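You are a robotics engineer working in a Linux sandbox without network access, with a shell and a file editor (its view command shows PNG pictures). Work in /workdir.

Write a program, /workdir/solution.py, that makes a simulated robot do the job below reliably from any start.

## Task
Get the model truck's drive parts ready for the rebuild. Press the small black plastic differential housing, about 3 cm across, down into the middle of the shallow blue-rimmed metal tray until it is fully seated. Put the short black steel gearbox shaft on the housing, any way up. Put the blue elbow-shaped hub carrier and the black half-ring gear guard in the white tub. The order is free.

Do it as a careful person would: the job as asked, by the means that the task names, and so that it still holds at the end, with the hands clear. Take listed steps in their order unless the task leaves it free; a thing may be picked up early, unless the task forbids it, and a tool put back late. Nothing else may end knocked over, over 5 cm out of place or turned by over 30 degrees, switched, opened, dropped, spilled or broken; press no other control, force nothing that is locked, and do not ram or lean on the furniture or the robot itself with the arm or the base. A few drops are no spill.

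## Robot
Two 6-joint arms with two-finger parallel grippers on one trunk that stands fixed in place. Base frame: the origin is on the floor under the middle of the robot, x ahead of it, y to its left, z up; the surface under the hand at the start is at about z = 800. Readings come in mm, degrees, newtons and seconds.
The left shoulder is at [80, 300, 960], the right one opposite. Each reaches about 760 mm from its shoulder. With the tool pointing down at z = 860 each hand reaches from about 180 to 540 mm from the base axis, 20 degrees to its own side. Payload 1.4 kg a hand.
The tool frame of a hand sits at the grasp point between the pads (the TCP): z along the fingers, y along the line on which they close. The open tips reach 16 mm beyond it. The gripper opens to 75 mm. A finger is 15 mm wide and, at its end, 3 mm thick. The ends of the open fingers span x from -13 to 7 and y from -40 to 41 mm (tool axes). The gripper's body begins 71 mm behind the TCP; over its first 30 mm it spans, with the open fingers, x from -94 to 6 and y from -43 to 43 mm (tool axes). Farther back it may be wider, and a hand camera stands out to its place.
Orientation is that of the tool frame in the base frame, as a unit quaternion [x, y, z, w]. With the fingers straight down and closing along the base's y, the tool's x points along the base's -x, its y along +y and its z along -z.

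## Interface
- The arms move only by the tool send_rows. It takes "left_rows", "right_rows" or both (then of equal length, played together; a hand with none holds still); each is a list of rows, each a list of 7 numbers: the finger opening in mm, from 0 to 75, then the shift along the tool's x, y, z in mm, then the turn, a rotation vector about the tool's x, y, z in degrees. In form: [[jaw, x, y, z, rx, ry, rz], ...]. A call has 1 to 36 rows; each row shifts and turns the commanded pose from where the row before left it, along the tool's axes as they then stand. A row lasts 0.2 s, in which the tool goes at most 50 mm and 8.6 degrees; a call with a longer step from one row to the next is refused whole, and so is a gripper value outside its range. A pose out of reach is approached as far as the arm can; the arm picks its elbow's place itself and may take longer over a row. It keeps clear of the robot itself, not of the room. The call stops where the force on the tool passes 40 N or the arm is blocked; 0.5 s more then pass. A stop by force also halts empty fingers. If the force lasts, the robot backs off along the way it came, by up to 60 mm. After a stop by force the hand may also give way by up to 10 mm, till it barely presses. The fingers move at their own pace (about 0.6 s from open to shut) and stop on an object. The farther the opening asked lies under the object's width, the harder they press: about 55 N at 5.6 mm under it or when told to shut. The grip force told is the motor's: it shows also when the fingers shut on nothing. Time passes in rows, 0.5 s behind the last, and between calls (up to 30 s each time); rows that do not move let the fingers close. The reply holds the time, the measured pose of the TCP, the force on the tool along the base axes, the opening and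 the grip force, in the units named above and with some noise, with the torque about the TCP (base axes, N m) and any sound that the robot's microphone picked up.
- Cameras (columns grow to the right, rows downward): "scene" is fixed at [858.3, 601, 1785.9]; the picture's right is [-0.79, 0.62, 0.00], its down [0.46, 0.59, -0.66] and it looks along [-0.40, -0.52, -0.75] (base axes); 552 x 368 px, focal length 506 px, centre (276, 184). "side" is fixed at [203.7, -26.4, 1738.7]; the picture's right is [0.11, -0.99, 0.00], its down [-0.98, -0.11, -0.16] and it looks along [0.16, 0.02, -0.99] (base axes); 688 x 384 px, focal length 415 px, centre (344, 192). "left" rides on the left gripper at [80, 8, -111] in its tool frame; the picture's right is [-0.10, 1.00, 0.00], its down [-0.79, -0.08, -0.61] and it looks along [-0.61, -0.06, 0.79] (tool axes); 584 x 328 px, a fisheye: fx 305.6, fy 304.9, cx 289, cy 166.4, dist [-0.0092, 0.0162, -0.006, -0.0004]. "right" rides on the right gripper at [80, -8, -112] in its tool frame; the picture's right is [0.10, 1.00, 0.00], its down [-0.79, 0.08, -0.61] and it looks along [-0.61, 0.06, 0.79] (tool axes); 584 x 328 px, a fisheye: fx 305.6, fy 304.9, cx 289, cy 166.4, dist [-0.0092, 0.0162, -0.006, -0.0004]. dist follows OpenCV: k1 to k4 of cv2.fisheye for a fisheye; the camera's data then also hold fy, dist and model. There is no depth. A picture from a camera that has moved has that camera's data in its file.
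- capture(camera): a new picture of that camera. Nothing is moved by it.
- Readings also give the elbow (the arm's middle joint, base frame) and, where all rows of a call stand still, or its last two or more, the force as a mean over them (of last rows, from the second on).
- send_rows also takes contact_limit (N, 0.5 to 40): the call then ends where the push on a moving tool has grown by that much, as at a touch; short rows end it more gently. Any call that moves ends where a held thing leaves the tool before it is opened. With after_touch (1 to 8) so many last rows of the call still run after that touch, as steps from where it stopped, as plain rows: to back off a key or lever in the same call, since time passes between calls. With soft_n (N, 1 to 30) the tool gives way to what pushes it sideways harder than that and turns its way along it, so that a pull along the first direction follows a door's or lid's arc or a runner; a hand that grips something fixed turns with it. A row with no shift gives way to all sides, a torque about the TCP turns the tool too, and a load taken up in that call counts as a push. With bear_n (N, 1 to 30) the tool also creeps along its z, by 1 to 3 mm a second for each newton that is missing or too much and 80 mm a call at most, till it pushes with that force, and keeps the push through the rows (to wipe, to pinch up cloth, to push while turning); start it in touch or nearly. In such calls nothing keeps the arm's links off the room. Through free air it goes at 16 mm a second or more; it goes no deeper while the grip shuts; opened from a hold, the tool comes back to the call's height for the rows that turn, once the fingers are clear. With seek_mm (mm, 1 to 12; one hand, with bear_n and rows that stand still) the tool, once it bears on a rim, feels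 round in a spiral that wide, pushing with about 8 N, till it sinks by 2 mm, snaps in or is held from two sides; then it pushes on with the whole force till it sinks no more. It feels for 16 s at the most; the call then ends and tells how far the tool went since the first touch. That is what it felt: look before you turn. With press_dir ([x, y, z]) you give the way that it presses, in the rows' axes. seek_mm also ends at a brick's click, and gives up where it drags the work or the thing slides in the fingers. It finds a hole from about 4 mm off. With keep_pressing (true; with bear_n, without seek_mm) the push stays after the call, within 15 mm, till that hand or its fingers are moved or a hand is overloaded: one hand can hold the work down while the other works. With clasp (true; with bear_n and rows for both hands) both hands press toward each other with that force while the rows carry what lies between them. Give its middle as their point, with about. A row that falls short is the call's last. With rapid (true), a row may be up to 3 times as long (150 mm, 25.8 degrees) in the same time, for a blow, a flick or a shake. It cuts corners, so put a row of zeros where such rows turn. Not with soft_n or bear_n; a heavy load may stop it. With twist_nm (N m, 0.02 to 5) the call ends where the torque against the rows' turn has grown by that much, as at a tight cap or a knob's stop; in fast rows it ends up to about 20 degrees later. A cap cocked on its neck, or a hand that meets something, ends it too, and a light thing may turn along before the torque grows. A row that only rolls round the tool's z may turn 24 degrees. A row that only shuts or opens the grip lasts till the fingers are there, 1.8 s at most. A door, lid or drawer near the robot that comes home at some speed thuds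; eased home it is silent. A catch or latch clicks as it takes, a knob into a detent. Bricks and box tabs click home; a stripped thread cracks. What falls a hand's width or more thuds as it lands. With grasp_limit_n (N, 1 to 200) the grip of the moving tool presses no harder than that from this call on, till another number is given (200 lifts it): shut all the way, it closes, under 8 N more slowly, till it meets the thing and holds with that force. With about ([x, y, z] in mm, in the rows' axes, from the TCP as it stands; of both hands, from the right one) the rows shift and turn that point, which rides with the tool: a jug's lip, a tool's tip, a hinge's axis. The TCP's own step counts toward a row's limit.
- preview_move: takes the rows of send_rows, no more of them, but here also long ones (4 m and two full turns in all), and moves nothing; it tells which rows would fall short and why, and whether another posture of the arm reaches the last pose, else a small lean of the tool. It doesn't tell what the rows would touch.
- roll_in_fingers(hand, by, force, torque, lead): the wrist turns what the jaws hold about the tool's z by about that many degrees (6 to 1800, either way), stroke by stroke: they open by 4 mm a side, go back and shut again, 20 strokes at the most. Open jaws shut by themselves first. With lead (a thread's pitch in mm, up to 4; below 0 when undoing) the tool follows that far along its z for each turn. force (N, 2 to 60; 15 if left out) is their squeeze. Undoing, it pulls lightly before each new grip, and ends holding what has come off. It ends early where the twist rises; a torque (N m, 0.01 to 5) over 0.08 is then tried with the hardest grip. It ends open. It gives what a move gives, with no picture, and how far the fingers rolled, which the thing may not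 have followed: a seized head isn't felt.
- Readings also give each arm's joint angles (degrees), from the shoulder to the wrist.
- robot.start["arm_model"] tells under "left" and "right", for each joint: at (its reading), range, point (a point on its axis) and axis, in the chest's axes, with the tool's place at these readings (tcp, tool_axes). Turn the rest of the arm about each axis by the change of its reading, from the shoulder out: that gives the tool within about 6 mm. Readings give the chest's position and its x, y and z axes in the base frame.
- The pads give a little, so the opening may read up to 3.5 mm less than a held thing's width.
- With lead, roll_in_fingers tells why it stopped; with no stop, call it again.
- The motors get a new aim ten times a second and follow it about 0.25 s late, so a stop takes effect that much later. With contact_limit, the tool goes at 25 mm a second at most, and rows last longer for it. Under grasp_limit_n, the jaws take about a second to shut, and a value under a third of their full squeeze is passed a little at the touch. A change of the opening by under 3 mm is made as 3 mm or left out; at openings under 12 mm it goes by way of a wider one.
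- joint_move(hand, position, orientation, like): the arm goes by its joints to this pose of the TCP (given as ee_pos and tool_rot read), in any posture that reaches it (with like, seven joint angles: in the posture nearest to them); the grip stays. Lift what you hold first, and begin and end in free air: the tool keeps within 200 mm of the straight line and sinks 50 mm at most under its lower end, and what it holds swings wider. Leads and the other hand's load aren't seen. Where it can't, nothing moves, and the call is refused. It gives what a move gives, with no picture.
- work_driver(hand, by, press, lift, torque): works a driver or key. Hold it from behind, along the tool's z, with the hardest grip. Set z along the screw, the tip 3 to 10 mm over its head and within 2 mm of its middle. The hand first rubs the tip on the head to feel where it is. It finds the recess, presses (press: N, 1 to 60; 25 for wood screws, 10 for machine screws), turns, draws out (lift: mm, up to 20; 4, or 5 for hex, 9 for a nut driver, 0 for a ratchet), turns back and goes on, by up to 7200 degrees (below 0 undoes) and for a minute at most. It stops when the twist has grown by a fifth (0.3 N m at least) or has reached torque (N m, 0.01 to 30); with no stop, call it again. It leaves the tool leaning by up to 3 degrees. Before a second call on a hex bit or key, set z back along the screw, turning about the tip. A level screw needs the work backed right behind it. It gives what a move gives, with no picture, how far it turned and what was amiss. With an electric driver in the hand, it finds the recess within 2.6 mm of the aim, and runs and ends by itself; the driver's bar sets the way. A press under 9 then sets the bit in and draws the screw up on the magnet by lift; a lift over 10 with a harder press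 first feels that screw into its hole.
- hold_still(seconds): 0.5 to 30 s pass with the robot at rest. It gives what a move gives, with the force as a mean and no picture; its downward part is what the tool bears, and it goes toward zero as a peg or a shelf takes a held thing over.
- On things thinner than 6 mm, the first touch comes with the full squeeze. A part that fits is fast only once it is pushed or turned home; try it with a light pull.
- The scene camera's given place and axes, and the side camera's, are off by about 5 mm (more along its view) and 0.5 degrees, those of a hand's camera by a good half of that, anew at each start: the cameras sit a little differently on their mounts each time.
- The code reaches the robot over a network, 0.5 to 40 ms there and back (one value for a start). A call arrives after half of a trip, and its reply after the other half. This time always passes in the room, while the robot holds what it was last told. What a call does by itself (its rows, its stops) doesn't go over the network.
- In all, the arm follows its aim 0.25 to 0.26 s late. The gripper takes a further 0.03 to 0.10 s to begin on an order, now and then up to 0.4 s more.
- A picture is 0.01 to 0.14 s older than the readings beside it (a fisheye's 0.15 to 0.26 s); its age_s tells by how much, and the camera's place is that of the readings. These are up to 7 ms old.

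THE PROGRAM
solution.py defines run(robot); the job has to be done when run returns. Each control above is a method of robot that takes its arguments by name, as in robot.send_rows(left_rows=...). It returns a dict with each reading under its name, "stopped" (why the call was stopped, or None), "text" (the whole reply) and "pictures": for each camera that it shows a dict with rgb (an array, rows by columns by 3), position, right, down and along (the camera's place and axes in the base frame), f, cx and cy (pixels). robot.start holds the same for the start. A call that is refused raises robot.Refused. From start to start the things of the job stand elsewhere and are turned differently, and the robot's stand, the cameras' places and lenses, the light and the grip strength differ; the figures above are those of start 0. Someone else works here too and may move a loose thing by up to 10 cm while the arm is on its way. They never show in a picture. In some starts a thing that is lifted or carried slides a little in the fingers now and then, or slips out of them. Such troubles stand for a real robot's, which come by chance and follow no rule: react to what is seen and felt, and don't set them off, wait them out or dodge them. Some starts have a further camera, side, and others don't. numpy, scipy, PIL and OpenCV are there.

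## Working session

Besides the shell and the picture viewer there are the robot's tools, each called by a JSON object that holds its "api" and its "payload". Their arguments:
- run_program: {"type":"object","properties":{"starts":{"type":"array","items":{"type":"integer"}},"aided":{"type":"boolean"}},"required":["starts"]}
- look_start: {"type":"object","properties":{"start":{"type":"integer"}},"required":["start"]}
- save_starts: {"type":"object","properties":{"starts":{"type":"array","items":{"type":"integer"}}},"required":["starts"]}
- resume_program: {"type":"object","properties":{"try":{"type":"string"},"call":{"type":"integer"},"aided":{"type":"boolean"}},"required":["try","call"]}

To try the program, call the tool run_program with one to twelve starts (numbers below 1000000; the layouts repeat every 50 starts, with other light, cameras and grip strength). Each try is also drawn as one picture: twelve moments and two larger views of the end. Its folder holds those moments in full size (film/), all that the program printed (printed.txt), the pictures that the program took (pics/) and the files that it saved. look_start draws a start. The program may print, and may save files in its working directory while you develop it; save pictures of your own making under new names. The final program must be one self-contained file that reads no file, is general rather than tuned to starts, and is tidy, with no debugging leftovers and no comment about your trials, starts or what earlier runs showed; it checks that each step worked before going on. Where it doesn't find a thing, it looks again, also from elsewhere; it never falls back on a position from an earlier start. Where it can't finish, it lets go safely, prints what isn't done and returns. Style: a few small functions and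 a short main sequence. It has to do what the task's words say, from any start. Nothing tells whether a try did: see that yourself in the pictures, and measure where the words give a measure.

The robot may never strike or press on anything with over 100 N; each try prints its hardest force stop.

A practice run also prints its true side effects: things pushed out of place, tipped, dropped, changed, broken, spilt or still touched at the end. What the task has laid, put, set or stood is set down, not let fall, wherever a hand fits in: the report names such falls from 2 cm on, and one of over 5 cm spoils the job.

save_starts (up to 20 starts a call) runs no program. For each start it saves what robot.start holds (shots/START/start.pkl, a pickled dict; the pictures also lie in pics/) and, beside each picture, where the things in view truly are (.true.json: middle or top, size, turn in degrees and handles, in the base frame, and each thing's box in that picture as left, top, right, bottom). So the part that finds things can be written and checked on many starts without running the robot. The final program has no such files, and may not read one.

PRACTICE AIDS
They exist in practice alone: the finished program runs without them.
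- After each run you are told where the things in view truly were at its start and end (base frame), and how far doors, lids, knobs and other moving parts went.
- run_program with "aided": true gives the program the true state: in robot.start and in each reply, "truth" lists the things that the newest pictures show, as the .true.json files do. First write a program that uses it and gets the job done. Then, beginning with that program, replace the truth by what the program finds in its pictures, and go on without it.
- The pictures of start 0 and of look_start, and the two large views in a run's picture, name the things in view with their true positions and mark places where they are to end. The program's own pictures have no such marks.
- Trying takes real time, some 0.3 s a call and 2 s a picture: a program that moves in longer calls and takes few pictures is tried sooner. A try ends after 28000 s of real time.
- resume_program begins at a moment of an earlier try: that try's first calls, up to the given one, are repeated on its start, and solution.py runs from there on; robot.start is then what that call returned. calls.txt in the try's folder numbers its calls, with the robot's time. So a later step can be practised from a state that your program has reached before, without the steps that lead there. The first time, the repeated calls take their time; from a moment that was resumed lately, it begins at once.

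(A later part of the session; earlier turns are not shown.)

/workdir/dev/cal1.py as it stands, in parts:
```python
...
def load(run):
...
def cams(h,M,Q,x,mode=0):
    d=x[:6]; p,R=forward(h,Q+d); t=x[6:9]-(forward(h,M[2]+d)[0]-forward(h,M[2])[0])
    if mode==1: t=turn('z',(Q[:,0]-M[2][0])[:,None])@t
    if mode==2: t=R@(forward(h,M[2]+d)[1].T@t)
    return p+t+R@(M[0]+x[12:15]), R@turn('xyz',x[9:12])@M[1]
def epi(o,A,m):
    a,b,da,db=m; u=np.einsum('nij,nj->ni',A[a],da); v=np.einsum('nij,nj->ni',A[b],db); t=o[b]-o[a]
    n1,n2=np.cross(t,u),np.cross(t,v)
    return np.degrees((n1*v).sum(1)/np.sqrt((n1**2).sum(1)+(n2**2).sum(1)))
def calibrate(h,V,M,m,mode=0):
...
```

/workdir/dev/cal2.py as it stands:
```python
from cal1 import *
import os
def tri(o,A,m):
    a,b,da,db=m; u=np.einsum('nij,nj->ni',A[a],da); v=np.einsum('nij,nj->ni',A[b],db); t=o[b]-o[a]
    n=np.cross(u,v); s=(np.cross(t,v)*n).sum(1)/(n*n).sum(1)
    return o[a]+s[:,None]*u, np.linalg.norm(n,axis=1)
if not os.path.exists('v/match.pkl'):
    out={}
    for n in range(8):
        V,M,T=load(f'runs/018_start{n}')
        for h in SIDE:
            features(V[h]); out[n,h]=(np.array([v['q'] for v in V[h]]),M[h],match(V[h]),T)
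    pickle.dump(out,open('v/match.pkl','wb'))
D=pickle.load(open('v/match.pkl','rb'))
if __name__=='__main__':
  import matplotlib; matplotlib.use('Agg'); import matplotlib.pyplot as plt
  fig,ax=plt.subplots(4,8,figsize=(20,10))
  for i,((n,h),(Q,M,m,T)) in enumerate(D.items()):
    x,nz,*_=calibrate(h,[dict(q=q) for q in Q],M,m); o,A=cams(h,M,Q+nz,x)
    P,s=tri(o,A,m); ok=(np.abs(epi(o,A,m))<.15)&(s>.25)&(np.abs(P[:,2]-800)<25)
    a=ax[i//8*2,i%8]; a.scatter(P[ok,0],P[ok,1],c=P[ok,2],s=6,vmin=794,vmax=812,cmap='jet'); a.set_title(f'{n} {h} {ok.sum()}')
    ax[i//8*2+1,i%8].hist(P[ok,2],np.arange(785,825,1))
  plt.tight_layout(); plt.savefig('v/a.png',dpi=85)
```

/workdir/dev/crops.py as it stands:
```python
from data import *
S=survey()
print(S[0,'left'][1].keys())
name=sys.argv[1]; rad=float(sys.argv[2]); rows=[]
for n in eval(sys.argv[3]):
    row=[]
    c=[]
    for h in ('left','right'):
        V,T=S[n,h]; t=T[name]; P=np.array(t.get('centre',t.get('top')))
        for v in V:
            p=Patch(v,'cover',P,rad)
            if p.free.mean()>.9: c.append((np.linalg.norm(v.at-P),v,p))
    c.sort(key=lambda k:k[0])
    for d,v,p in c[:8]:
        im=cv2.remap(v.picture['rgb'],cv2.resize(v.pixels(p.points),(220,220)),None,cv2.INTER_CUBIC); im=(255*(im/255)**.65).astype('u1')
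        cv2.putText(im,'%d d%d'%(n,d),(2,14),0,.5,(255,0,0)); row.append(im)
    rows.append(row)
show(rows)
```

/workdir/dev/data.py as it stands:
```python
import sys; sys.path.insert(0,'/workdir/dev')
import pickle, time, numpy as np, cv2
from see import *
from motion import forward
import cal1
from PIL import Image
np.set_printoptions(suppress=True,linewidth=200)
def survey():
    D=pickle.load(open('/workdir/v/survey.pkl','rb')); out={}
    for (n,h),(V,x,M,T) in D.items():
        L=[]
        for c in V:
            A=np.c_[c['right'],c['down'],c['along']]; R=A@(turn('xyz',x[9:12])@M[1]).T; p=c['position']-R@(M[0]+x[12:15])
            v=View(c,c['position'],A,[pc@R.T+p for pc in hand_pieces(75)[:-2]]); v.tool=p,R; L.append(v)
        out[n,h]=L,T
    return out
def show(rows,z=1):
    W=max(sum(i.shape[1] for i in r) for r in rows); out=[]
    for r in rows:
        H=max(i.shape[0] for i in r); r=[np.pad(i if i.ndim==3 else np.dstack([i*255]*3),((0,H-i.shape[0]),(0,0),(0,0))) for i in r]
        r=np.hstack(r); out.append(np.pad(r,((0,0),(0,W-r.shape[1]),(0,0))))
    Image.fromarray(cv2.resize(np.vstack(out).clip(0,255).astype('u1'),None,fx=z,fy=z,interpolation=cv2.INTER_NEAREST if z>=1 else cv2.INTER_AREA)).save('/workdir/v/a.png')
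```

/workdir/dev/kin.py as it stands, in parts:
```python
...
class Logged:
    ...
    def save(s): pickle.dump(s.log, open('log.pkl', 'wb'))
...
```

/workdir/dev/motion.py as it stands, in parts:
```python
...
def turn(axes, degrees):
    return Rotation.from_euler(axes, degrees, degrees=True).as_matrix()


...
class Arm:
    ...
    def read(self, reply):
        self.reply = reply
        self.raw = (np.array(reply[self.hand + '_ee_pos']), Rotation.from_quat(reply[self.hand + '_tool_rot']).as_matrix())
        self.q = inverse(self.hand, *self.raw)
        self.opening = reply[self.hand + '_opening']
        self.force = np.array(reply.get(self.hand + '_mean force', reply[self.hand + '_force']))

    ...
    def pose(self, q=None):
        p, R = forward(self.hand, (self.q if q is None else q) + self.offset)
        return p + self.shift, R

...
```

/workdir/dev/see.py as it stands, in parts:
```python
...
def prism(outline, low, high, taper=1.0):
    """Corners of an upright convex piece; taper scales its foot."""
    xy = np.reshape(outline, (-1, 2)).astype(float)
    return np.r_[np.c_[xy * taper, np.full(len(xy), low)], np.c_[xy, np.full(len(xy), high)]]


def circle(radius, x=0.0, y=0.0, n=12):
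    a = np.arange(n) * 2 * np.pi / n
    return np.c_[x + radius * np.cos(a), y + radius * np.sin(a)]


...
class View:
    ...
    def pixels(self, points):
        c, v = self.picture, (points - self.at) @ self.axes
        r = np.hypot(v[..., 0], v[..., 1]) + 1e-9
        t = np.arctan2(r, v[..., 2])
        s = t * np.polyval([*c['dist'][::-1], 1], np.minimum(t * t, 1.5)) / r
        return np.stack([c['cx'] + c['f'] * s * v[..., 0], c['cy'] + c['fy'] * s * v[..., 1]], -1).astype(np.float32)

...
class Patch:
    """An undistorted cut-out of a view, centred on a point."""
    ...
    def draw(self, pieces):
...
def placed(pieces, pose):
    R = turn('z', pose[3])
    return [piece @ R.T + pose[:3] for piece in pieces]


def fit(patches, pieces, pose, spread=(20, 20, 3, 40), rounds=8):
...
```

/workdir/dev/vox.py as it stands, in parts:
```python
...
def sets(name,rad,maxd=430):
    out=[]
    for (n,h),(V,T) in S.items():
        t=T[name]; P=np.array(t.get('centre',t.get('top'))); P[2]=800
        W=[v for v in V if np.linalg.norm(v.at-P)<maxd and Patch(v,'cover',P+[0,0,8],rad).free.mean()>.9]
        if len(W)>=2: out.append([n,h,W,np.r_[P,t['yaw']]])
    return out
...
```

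View /workdir/v/a.png

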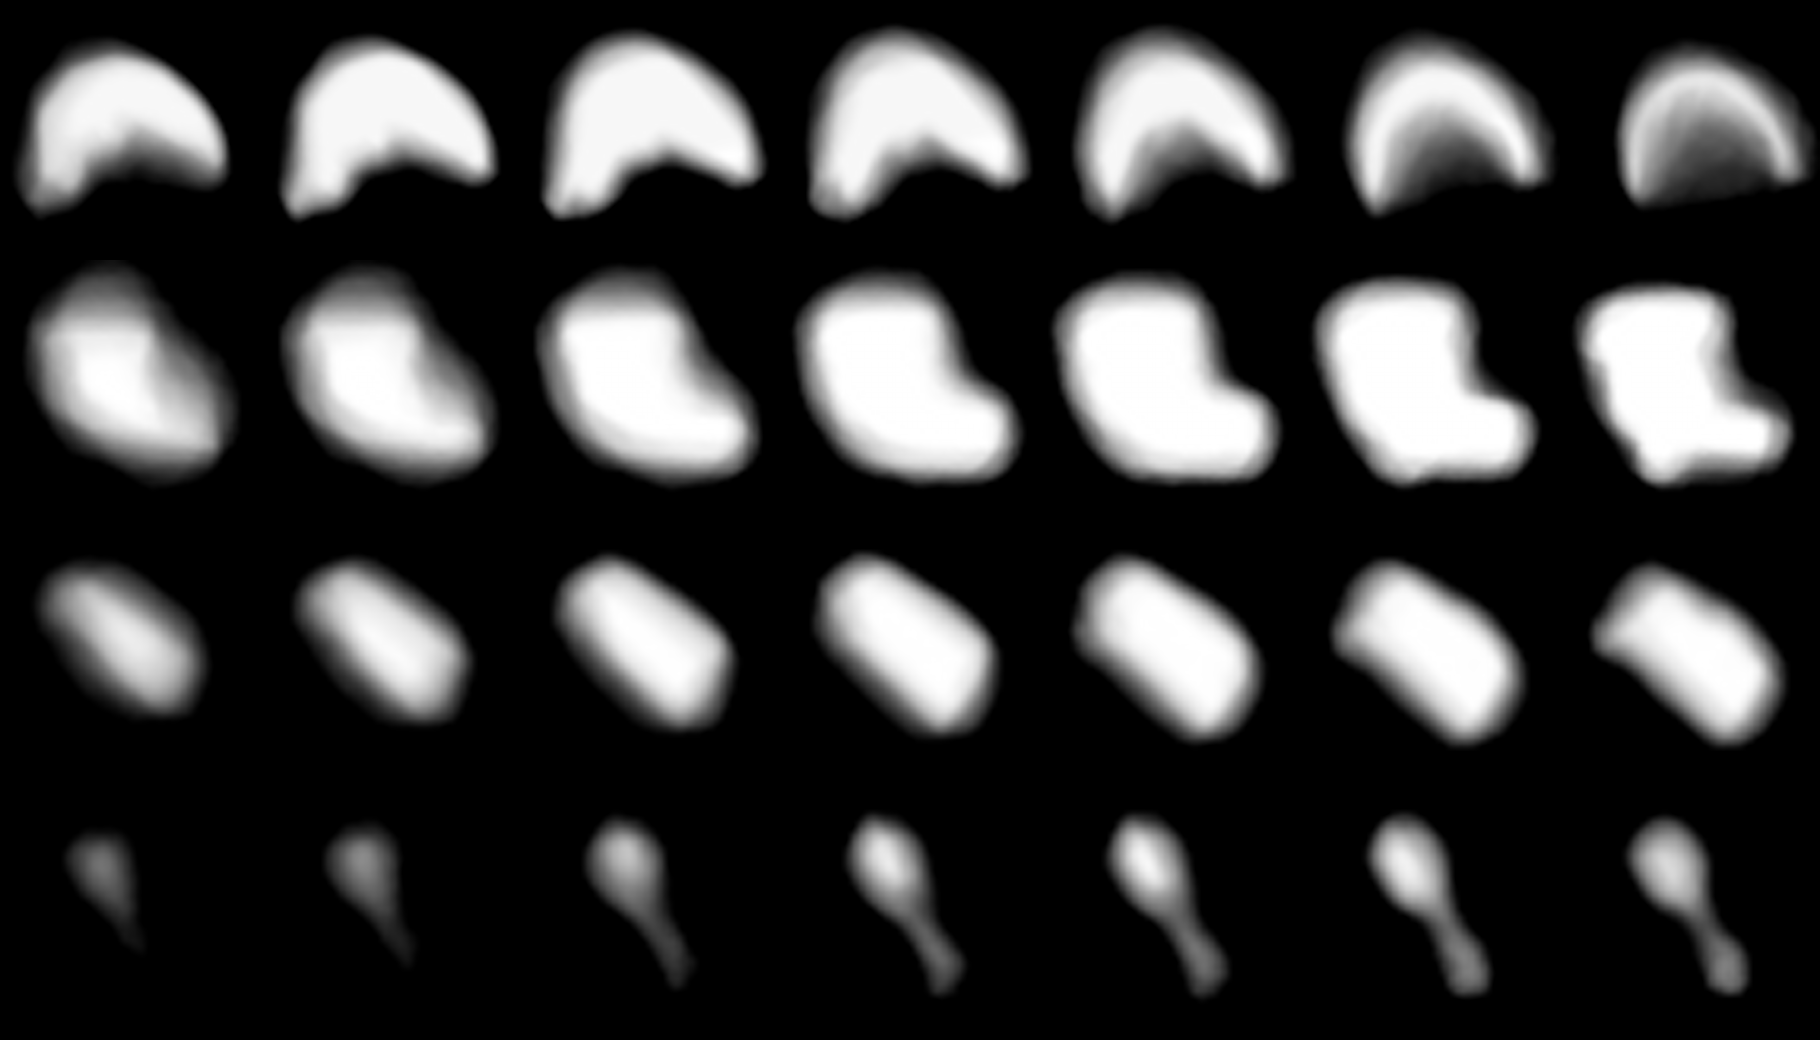

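```bash
cd /workdir; python - <<'E'
s=open('dev/cal2.py').read()
s=s[:s.index("  import matplotlib")]+'''  for i,((n,h),(Q,M,m,T)) in enumerate(D.items()):
    x,nz,*_=calibrate(h,[dict(q=q) for q in Q],M,m); o,A=cams(h,M,Q+nz,x)
    P,s=tri(o,A,m); ok=(np.abs(epi(o,A,m))<.15)&(s>.25)&(np.abs(P[:,2]-800)<25)
    print(n,h[0],x[:9].round(1),np.histogram(P[ok,2],np.arange(792,821,2))[0])
'''
open('dev/cal2.py','w').write(s)
E
python dev/cal2.py
```

```text
0 l [ 0.  -0.   0.4  0.6 -0.6  1.3  0.   0.   0. ] [ 4  3  7  7 35 22 13 13 13  9  7 18 13 15]
0 r [ 0.  -0.1  0.   3.5 -0.2  1.1  0.   0.   0. ] [ 3  3  3 10 11 25 51 24  9 13 22 18 28 17]
1 l [ 0.  -0.   0.1 -1.   1.7 -1.2  0.   0.   0. ] [ 1  2 15 31 62 34 25 15 12 26 15  8 15  9]
1 r [-0.  -0.3 -0.   1.4 -0.3 -0.7  0.   0.   0. ] [ 0  1  1  2  2 12 18  9 33 24 19  6  6 19]
2 l [-0.  -0.2  0.3 -0.   0.2  1.7  0.   0.   0. ] [ 1  1  2  6 30 26 26 18 21 18 14 14 10  3]
2 r [ 0.  -0.2  0.4  0.5  0.8 -3.6  0.   0.   0. ] [ 0  1  3 12 32 23 27 19 10 10 12  4  4  5]
3 l [ 0.  -0.3  0.   1.6  0.6  0.6  0.   0.   0. ] [ 1  5 14 23 21 17 17 12  9  7  2  2  4  6]
3 r [ 0.  -0.4  0.1  1.3  0.7 -2.5  0.   0.   0. ] [ 1  2  2  6  8  9 16 15  9  8 11  8 10  6]
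4 l [-0.  -0.   0.2  2.5  1.2 -3.7  0.   0.   0. ] [  3   7  13  41 119  28  35  15  10   7  10  10   7   8]
4 r [-0.  -0.1 -0.2  4.2  0.5 -3.1  0.   0.   0. ] [ 0  2  0  2 12 15 18 13  7  4 16  9  6  5]
5 l [ 0.  -0.3  0.2 -1.   3.  -0.1  0.   0.   0. ] [ 2  5  3 14 67 68 20 17 20 13  4  3  5 10]
5 r [ 0.  -0.3  0.1 -0.9 -1.3  3.3  0.   0.   0. ] [ 0  2  6  7 18 39 42 17 14  5 14  7  5  4]
6 l [-0.  -0.4 -0.2 -4.8  1.4 -7.   0.   0.   0. ] [ 3 11 19 54 34 16 22 12  6 11  6  9  6  5]
6 r [ 0.  -0.3  0.1 -3.9 -0.1  0.5  0.   0.   0. ] [ 1  4  3  5 21 27 29  9  8 15  9 12  7  1]
7 l [-0.  -0.   0.1 -2.3  0.7  1.5  0.   0.   0. ] [ 0  1  2 10 10 18 62 60 39 39 15 10  8  8]
7 r [ 0.  -0.1  0.4 -1.2 -0.2  4.   0.   0.   0. ] [ 2  1  5  6 21 29 34 38 16 12 10 10 12  2]
```

```bash
cd /workdir; python dev/crops.py "blue parts tray top" 45 "(0,1,4)"; cp v/a.png v/b.png; python dev/crops.py "differential housing" 24 "(0,1)"; cp v/a.png v/c.png;  python dev/crops.py "gearbox shaft" 24 "(0,1)"; python - <<'E'
from PIL import Image; import numpy as np
Image.fromarray(np.vstack([np.array(Image.open('/workdir/v/%s.png'%k)) for k in 'bca'])).resize((1540,1347)).save('/workdir/v/a.png')
E
```

```text
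dict_keys(['differential housing', 'blue parts tray top', 'gearbox shaft', 'blue hub carrier', 'screw tub', 'gear guard', '8 mm socket screw', 'swollen battery pack', 'wire offcut', 'outer pack socket', 'black battery lead', 'red battery lead', 'slanted shim', 'wide wedge shim'])
dict_keys(['differential housing', 'blue parts tray top', 'gearbox shaft', 'blue hub carrier', 'screw tub', 'gear guard', '8 mm socket screw', 'swollen battery pack', 'wire offcut', 'outer pack socket', 'black battery lead', 'red battery lead', 'slanted shim', 'wide wedge shim'])
dict_keys(['differential housing', 'blue parts tray top', 'gearbox shaft', 'blue hub carrier', 'screw tub', 'gear guard', '8 mm socket screw', 'swollen battery pack', 'wire offcut', 'outer pack socket', 'black battery lead', 'red battery lead', 'slanted shim', 'wide wedge shim'])
```

View /workdir/v/a.png

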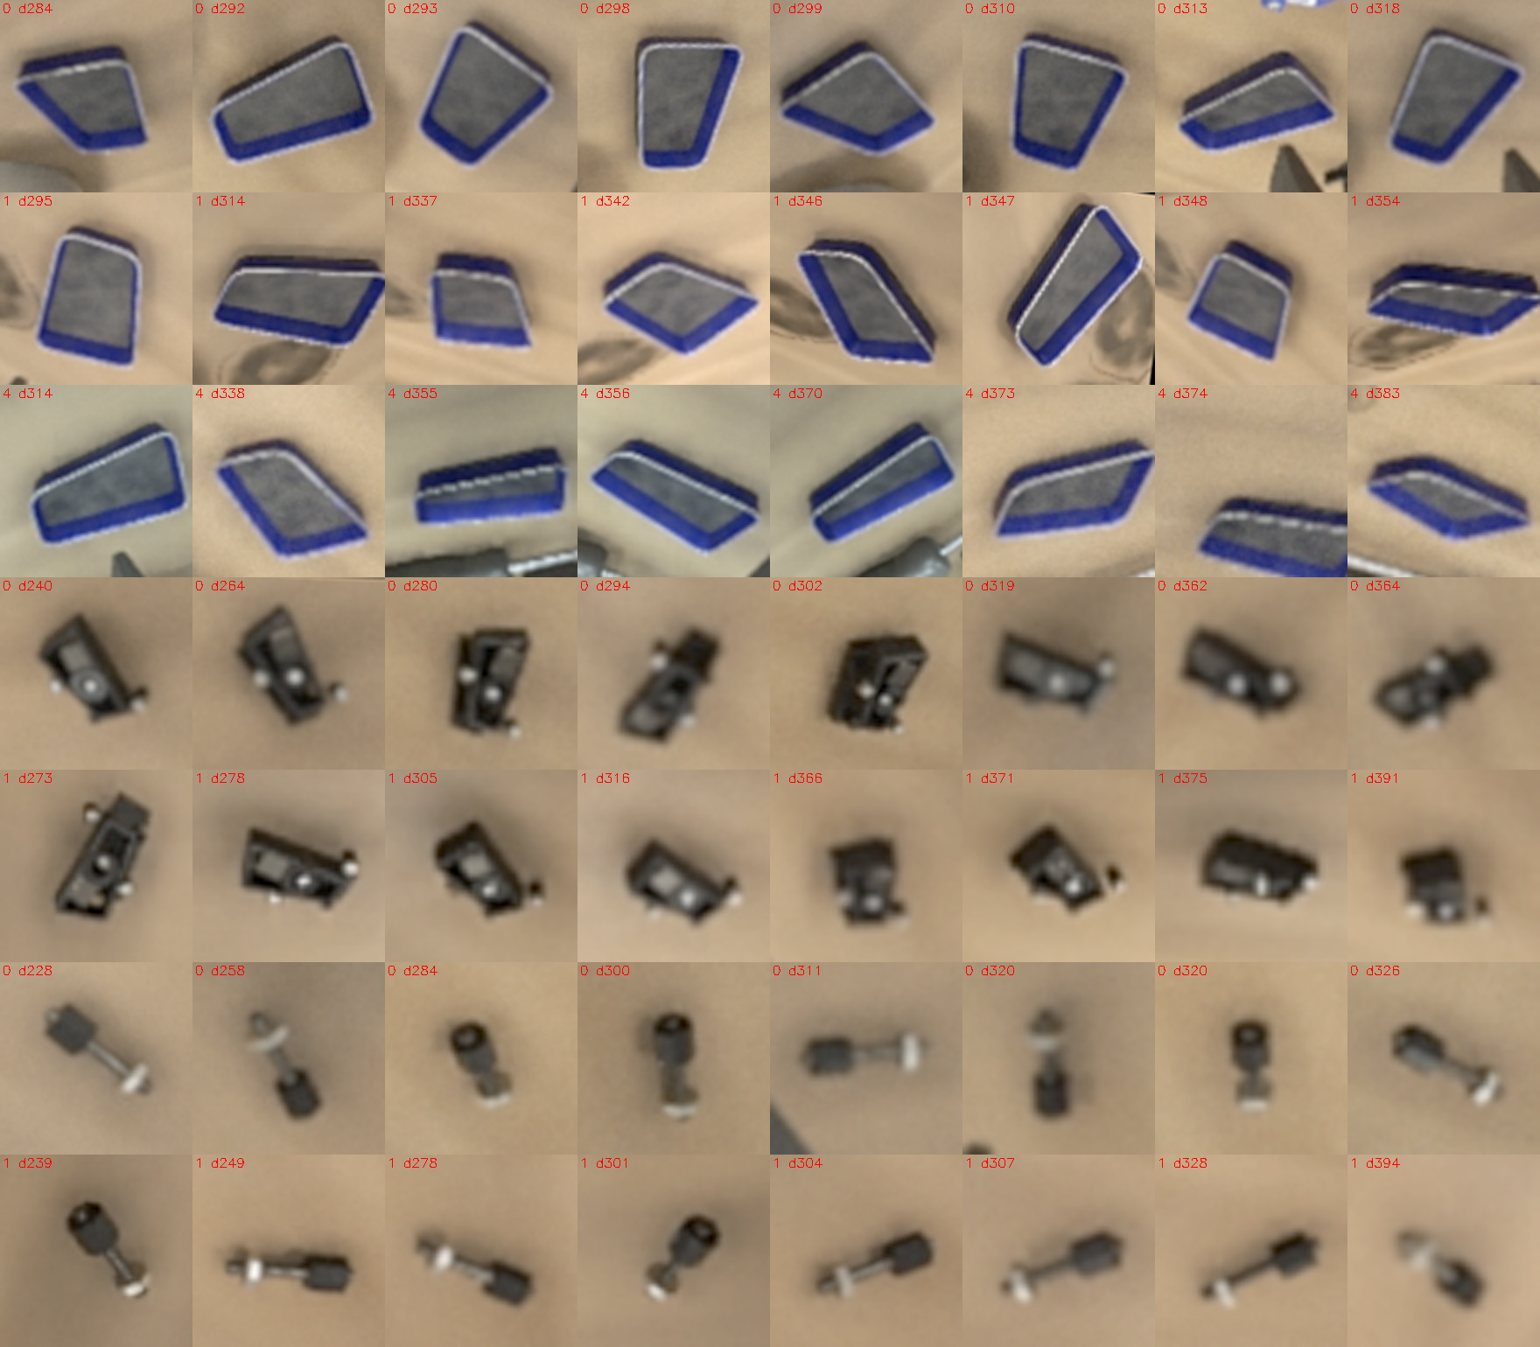

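```bash
cd /workdir; cat > dev/learn.py <<'E'
from vox import *
from see import prism
def rod(x0,x1,r,z=5,y=0):
    c=circle(r,y,z,8); return np.array([(x,*p) for x in (x0,x1) for p in c])
def wall(pts,high,t=1.1):
    pts=np.reshape(pts,(-1,2))
    return [prism(np.r_[circle(t,*a,4),circle(t,*b,4)],0,high) for a,b in zip(pts,pts[1:])]
MODELS={
 'housing':('differential housing',-45,24,[-10,-3.5,14,-6,14,6,-10,4, 12, -16,-3,-8,-5,-8,5,-16,4, 5, -11,-7,7,13, 2,7,7,13],
     lambda w:[prism(w[:8],0,w[8]),prism(w[9:17],0,w[17]),prism(circle(1.7,*w[18:20],6),*w[20:22]),prism(circle(1.7,*w[22:24],6),*w[24:26])]),
 'shaft':('gearbox shaft',-58,24,[-13,-2,5,-15,16,2,10,13,5,0],lambda w:[rod(*w[0:3],y=w[9]),rod(*w[3:6],y=w[9]),rod(*w[6:9],y=w[9])]),
 'guard':('gear guard',0,38,[-18,-16,-20,-2,-16,11,-6,19,6,18,17,9,24,-7, 19, -24,-20,-22,8,-10,21,2,20,2,2, 4, 2,20,16,11,23,-8,2,2, 4, -19,-16,-19,8,-2,14,-2,0,-12,-16, 8],
     lambda w:wall(w[:14],w[14])+[prism(w[15:25],0,w[25]),prism(w[26:34],0,w[34]),prism(w[35:45],0,w[45])]),
 'carrier':('blue hub carrier',0,32,[-19,10,4,12,4,17,-19,17,16, -16,11,-15,-2,-6,-12,2,-9,3,11,15, -4,19,5,7,-9, -5,-14,16],
     lambda w:[prism(w[:8],0,w[8]),prism(w[9:19],0,w[19]),rod(*w[20:25]),prism(circle(2.5,*w[25:27],6),10,w[27])]),
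 'tray':('blue parts tray top',0,48,[-30,-20,30,-12,30,14,-30,22,12,0.9],lambda w:[prism(w[:8],0,w[8],w[9])]),
}
def learn(key,w0=None,iters=6,maxd=400):
    name,dyaw,rad,w,f=MODELS[key]; w=np.array(w if w0 is None else w0,float); wi=w.copy()
    ss=sets(name,rad,maxd); P=[]
    for s in ss: s[3][3]+=dyaw; P.append([Patch(v,'cover',s[3][:3]+[0,0,8],rad) for v in s[2]])
    poses=np.array([s[3]+[0,0,2,0] for s in ss]); true=np.array([s[3] for s in ss])
    sig=np.full(len(w),3.); h=np.full(len(w),.5)
    if key=='tray': sig[:8]=20; sig[9]=.1; h[9]=.02
    def res(w): 
        pcs=f(w); return np.concatenate([((p.draw(placed(pcs,pose))-p.seen)*p.free).ravel() for pp,pose in zip(P,poses) for p in pp]+[(w-wi)/sig*4])
    for it in range(iters):
        poses=np.array([fit(pp,f(w),np.r_[pose[:3],t[3]],(20,20,20,.05),3) for pp,pose,t in zip(P,poses,true)])
        d=poses-true; loc=np.array([turn('z',-t[3])@k[:3] for k,t in zip(d,true)])
        m=loc.mean(0)*[1,1,0]
        poses[:,:3]-=[turn('z',t[3])@m for t in true]
        for k in range(2):
            e=res(w); J=np.array([(res(w+d)-res(w-d))/(2*d.sum()) for d in np.diag(h)]); w+=np.linalg.solve(J@J.T,-J@e)
        print(round(e@e),m.round(1),end=' ')
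    print('\n',key,w.round(1).tolist())
    rows=[[],[]]
    al=sorted([(-p.scale,i,j) for i,pp in enumerate(P) for j,p in enumerate(pp)])[:8]
    for _,i,j in al:
        p=P[i][j]; im=cv2.remap(ss[i][2][j].picture['rgb'],cv2.resize(ss[i][2][j].pixels(p.points),(220,220)),None,cv2.INTER_CUBIC); im=(255*(im/255)**.65).astype('u1')
        for pc in placed(f(w),poses[i]):
            v=(pc-p.at)@p.axes; uv=((v[:,:2]/v[:,2:]*p.f+p.half)+.5)*220/(2*p.half+1)
            cv2.polylines(im,[cv2.convexHull(uv.astype(np.int32))],True,(255,0,0),1)
        rows[0].append(im); rows[1].append(cv2.resize(.5+(p.seen-p.draw(placed(f(w),poses[i])))/2,(220,220)))
    pickle.dump((w,[(s[0],s[1]) for s in ss],poses,true),open(f'v/model_{key}.pkl','wb'))
    return rows
if __name__=='__main__':
    rows=[]
    for k in sys.argv[1:]: rows+=learn(k,iters=4)
    show(rows)
E
time python dev/learn.py housing shaft carrier
```

```text
2314 [-0.3  0.3  0. ] 1863 [ 0. -0.  0.] 1793 [ 0. -0.  0.] 1758 [ 0. -0.  0.] 
 housing [-10.4, -5.4, 14.5, -5.6, 10.8, 7.7, -10.4, 3.8, 12.0, -15.9, -2.9, -7.7, -4.8, -3.0, 8.0, -14.7, 5.8, 5.1, -10.3, -8.3, 5.0, 11.8, 2.5, 7.6, 0.2, 11.3]
2479 [-0.6  0.4  0. ] 2412 [-0.1  0.   0. ] 2411 [-0.  0.  0.] 2415 [-0. -0.  0.] 
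 shaft [-13.2, -3.4, 5.0, -15.3, 15.8, 2.0, 9.3, 12.1, 3.8, 0.4]
8751 [-0.4 -0.8  0. ] 6732 [ 0.2 -0.1  0. ] 6709 [-0.   0.1  0. ] 6707 [-0.1  0.   0. ] 
 carrier [-21.2, 7.9, 5.6, 10.3, 5.5, 17.7, -18.9, 17.2, 16.8, -17.5, 11.0, -17.4, -3.9, -7.0, -13.5, 6.8, -9.0, 3.7, 11.0, 14.9, -3.5, 18.0, 8.0, 6.4, -8.8, -7.6, -15.4, 16.1]
real	0m15.283s
user	0m16.542s
sys	0m1.392s
```

View /workdir/v/a.png

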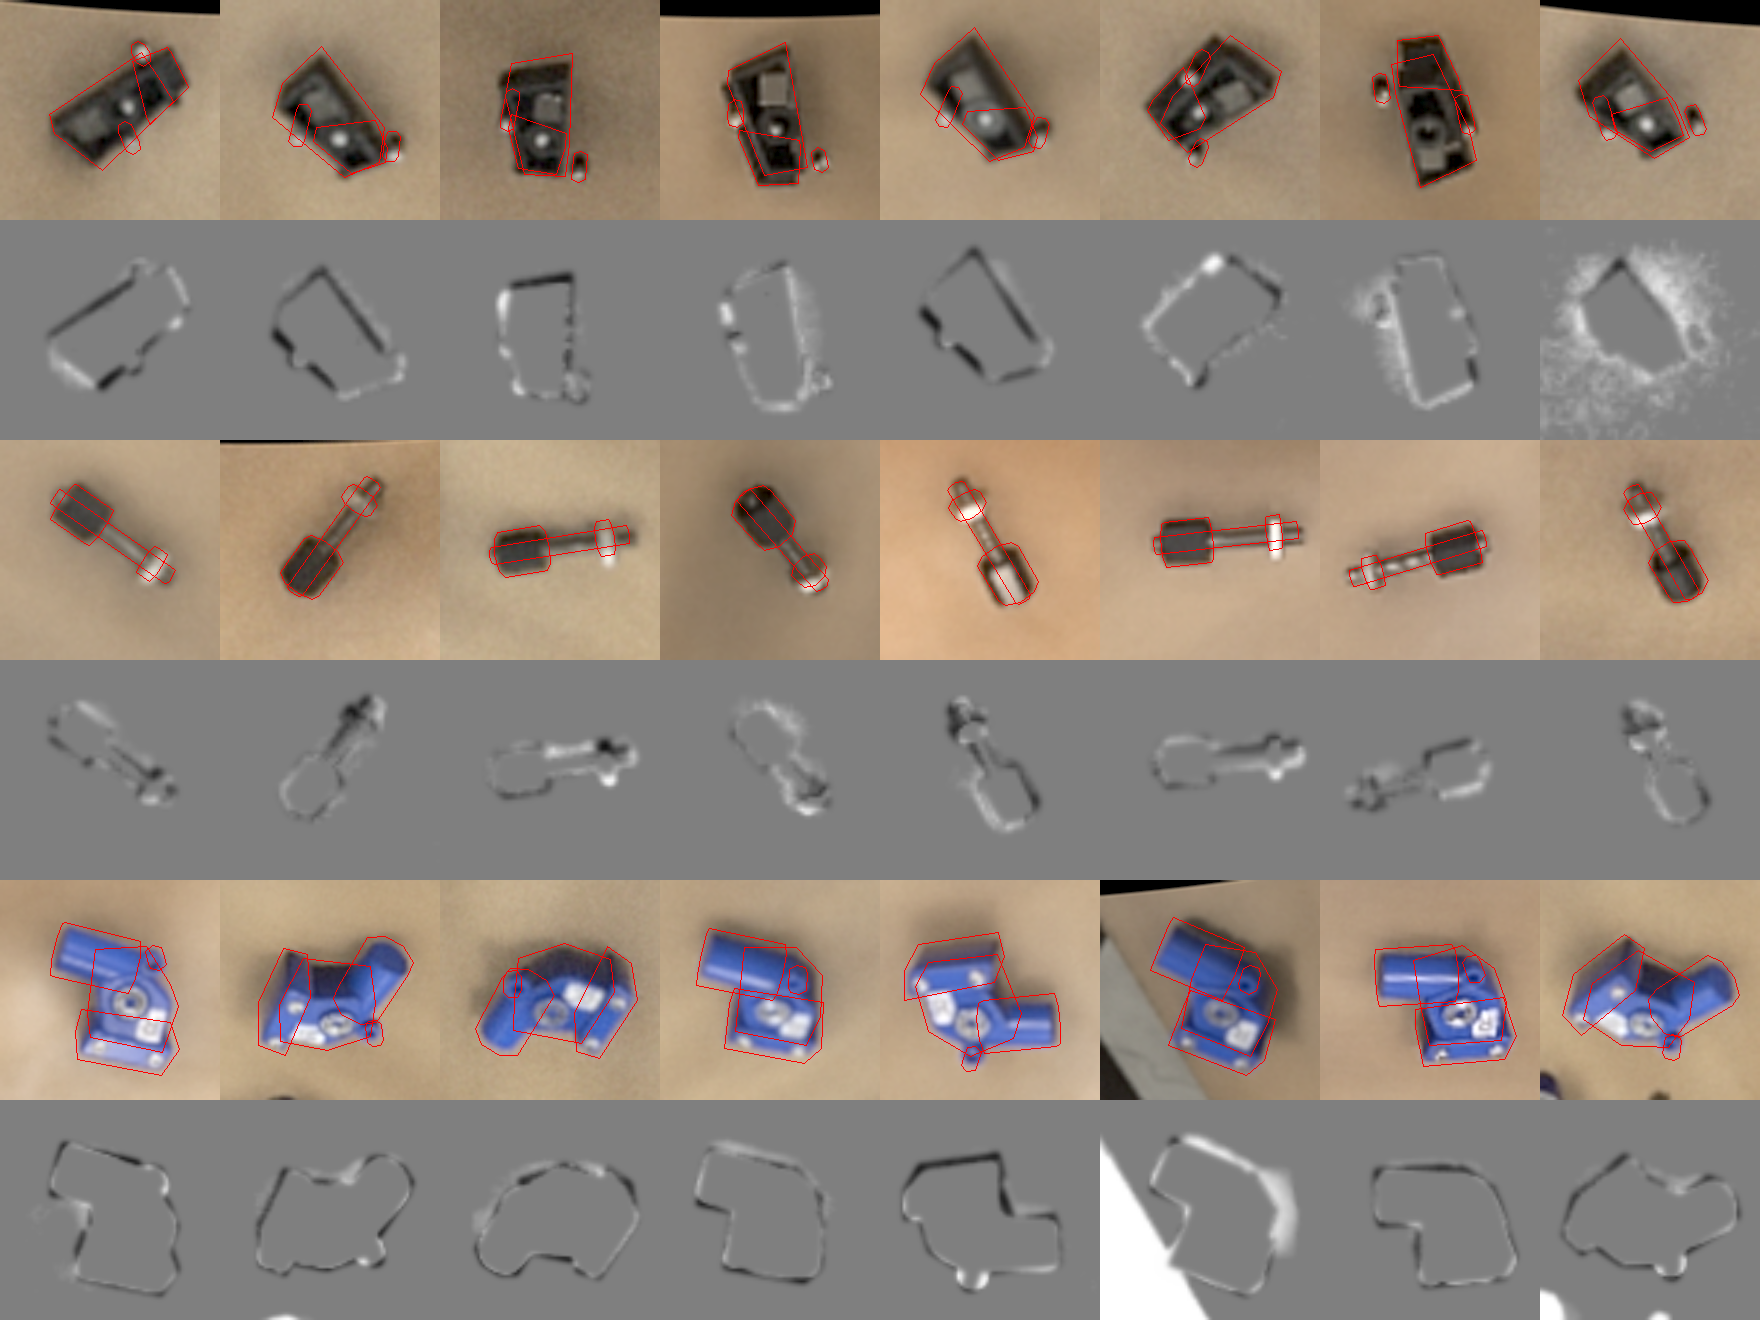

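```bash
cd /workdir; time python dev/learn.py guard tray
```

```text
9878 [ 0.1 -1.3  0. ] 8670 [ 0.3 -0.5  0. ] 8540 [ 0.2 -0.3  0. ] 8528 [ 0.1 -0.2  0. ] 
 guard [-14.1, -16.2, -15.9, -2.5, -12.2, 7.9, -4.1, 14.2, 6.2, 15.1, 18.6, 6.8, 24.1, -10.2, 18.7, -25.3, -21.1, -21.3, 9.6, -10.8, 19.1, 0.8, 20.0, 3.8, -0.7, 5.8, 2.7, 19.5, 15.7, 10.8, 22.3, -10.2, 0.3, 0.0, 9.5, -18.6, -15.6, -19.0, 8.0, -2.0, 14.0, -3.2, 0.8, -12.5, -16.2, 6.9]
48774 [ 1.2 -1.5  0. ] 27759 [-0.4 -0.4  0. ] 23047 [-0.9  0.6  0. ] 22498 [-0.4  0.3  0. ] 
 tray [-36.4, -28.9, 33.8, -14.0, 35.6, 22.1, -37.3, 23.1, 13.3, 0.9]
real	0m16.552s
user	0m17.118s
sys	0m1.419s
```

View /workdir/v/a.png

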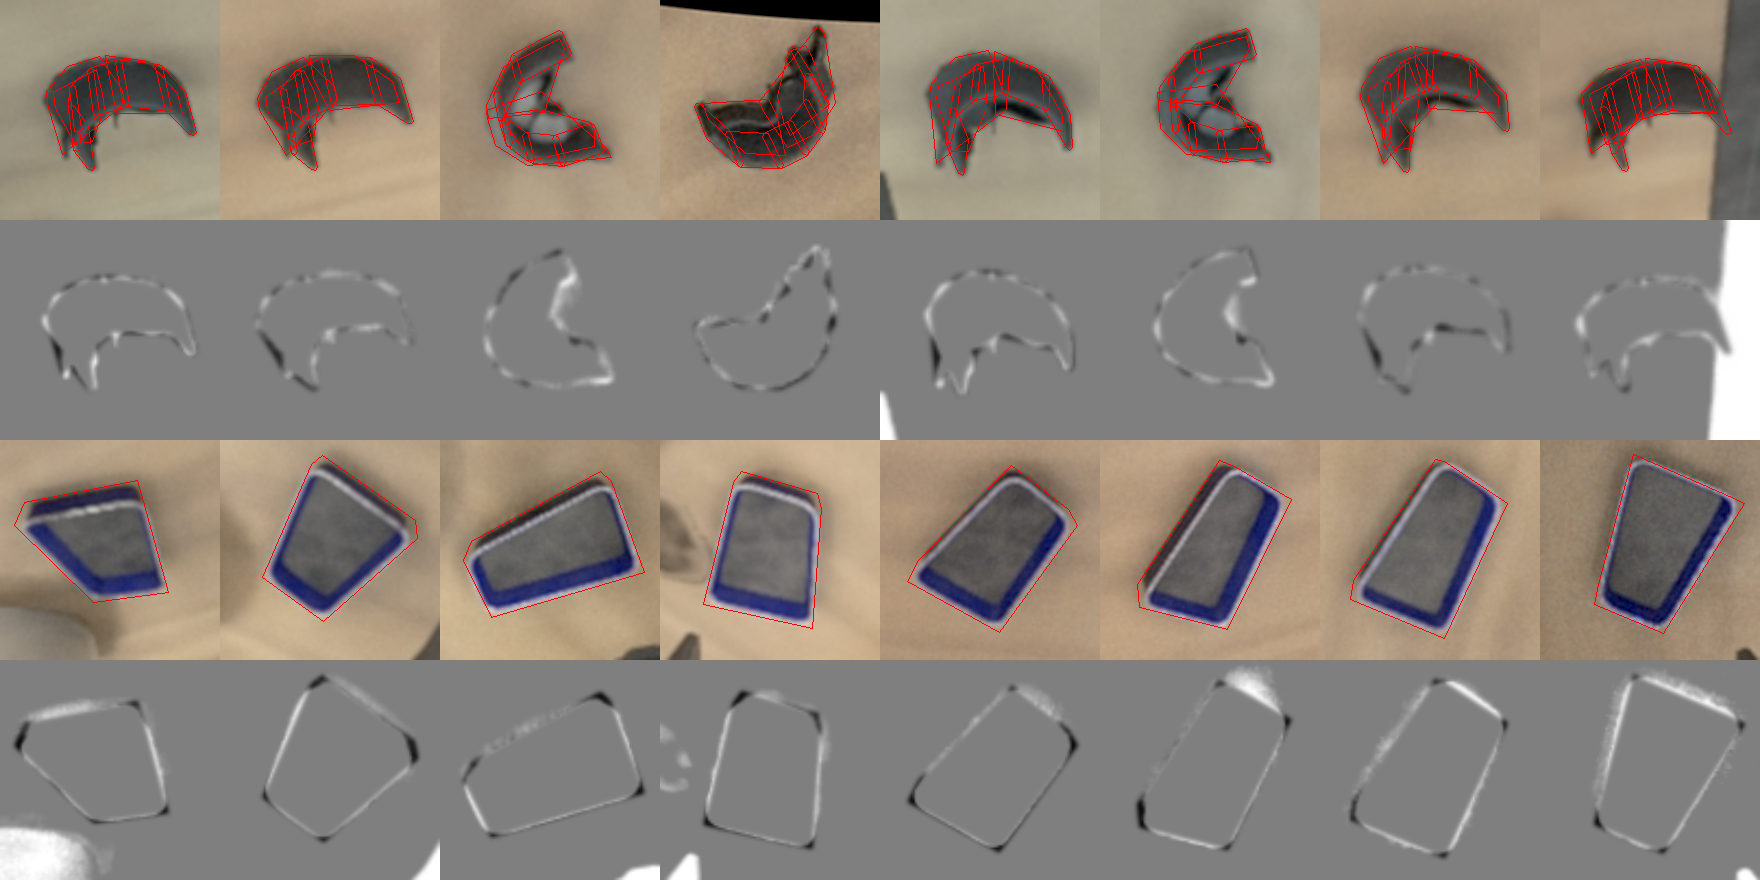

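```bash
cd /workdir; cat > dev/resid.py <<'E'
import pickle,numpy as np
np.set_printoptions(suppress=True,linewidth=220)
R={}
for k in ('housing','shaft','carrier','guard','tray'):
    w,ids,poses,true=pickle.load(open(f'v/model_{k}.pkl','rb'))
    for i,p,t in zip(ids,poses,true): R.setdefault(i,{})[k]=(t[:2],(p-t)[:3])
D=pickle.load(open('v/survey.pkl','rb'))
for i in sorted(R):
    print(i[0],i[1][0],D[i][1][3:6].round(0),*['%s(%d,%d) %4.1f %4.1f %4.1f |'%(k[0],*t,*e) for k,(t,e) in R[i].items()])
E
python dev/resid.py
```

```text
0 l [ 1. -1.  1.] h(308,60) -2.2 -0.5  2.7 | s(403,73) -1.9 -0.7  0.9 | c(429,-18) -3.4 -0.4  2.8 | g(534,135) -1.9 -0.3  0.3 | t(520,27) -1.7 -1.1  1.2 |
0 r [ 4. -0.  1.] h(308,60)  0.6  1.8  2.6 | s(403,73)  0.8  1.4  1.3 | c(429,-18) -1.0  1.0  1.9 | t(520,27)  0.9 -0.6  1.9 |
1 l [-1.  2. -1.] h(507,160)  1.4  1.5  0.0 | s(394,32)  3.4  0.0 -0.5 | c(412,-72)  3.0 -0.1  1.6 | g(619,130)  1.9  2.7 -1.1 | t(587,-18)  1.0  2.0  0.9 |
1 r [ 1. -0. -1.] h(507,160)  1.5  0.8  4.9 | s(394,32)  0.7  1.4  4.3 | c(412,-72) -0.9  0.5  5.6 | t(587,-18) -1.9 -0.9  3.4 |
2 l [-0.  0.  2.] h(356,207)  1.3 -0.4  1.6 | c(219,28)  1.5  0.9  2.7 | g(567,177) -0.2  0.3  0.6 | t(489,49)  0.3  0.6  1.2 |
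2 r [ 1.  1. -4.] h(356,207) -3.1  4.6  3.0 | s(249,-86) -1.6  1.4  1.2 | c(219,28)  4.4 -8.1 13.2 | t(489,49) -1.5  4.4  1.2 |
3 l [2. 1. 1.] h(378,99)  0.9 -0.2  1.7 | s(340,-143)  2.5  0.7  2.6 | c(290,78)  1.4 -2.3  1.7 | g(608,40)  2.7  0.7 -1.6 | t(586,137)  2.8  1.2 -0.9 |
3 r [ 1.  1. -3.] h(378,99) -1.0  2.4  4.6 | s(340,-143) -0.5  3.2  1.5 | c(290,78) -1.9  0.4  7.2 | g(608,40) -1.8  2.6  1.9 |
4 l [ 3.  1. -4.] h(410,-48)  4.2 -1.3  1.4 | s(470,-63)  4.7 -0.5 -0.0 | c(352,-23)  4.7 -0.8  1.8 | g(515,123)  2.0  1.5 -1.1 | t(614,39)  4.1  1.2 -1.5 |
4 r [ 4.  1. -3.] h(410,-48) -0.5  2.3  3.1 | s(470,-63)  0.5  2.5  0.1 | c(352,-23) -0.2  3.5  4.1 | g(515,123)  1.9  1.0  6.9 | t(614,39)  2.2  3.2  2.5 |
5 l [-1.  3. -0.] h(327,98)  2.4 -1.7  2.9 | s(403,-125)  4.5  0.9  3.5 | c(356,-72)  4.7 -2.5  3.6 | g(600,102)  2.8  1.3 -1.0 | t(515,116)  2.3 -0.0 -0.3 |
5 r [-1. -1.  3.] h(327,98)  2.0  3.5  6.1 | s(403,-125)  0.8  3.6  1.3 | c(356,-72)  1.0  2.7  3.5 | g(600,102)  2.8  1.1  3.0 | t(515,116)  2.3  0.9  3.9 |
6 l [-5.  1. -7.] h(448,55) -2.0 -1.1  1.0 | s(372,-107) -2.7 -3.3  1.1 | c(400,-39) -0.2 -3.5  0.5 | g(600,175) -0.3 -1.7 -3.0 | t(590,63)  0.1 -3.1 -3.1 |
6 r [-4. -0.  0.] h(448,55) -0.7  2.4  1.9 | s(372,-107) -0.5  1.3  0.2 | c(400,-39)  0.8  2.3  1.5 | t(590,63) -1.1  1.7  1.9 |
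7 l [-2.  1.  2.] h(399,143) -0.5 -1.1  4.9 | s(417,-89)  0.1 -0.6  5.5 | c(406,-188)  0.4 -1.1  7.9 | g(615,19) -1.2 -0.8  3.8 | t(519,3) -0.6 -1.2  4.9 |
7 r [-1. -0.  4.] h(399,143)  0.5  1.3  3.7 | s(417,-89)  0.0  0.8  1.0 | c(406,-188) -0.6  0.4  2.1 | g(615,19) -0.6 -0.0  2.2 | t(519,3)  0.9 -0.2  2.2 |
```

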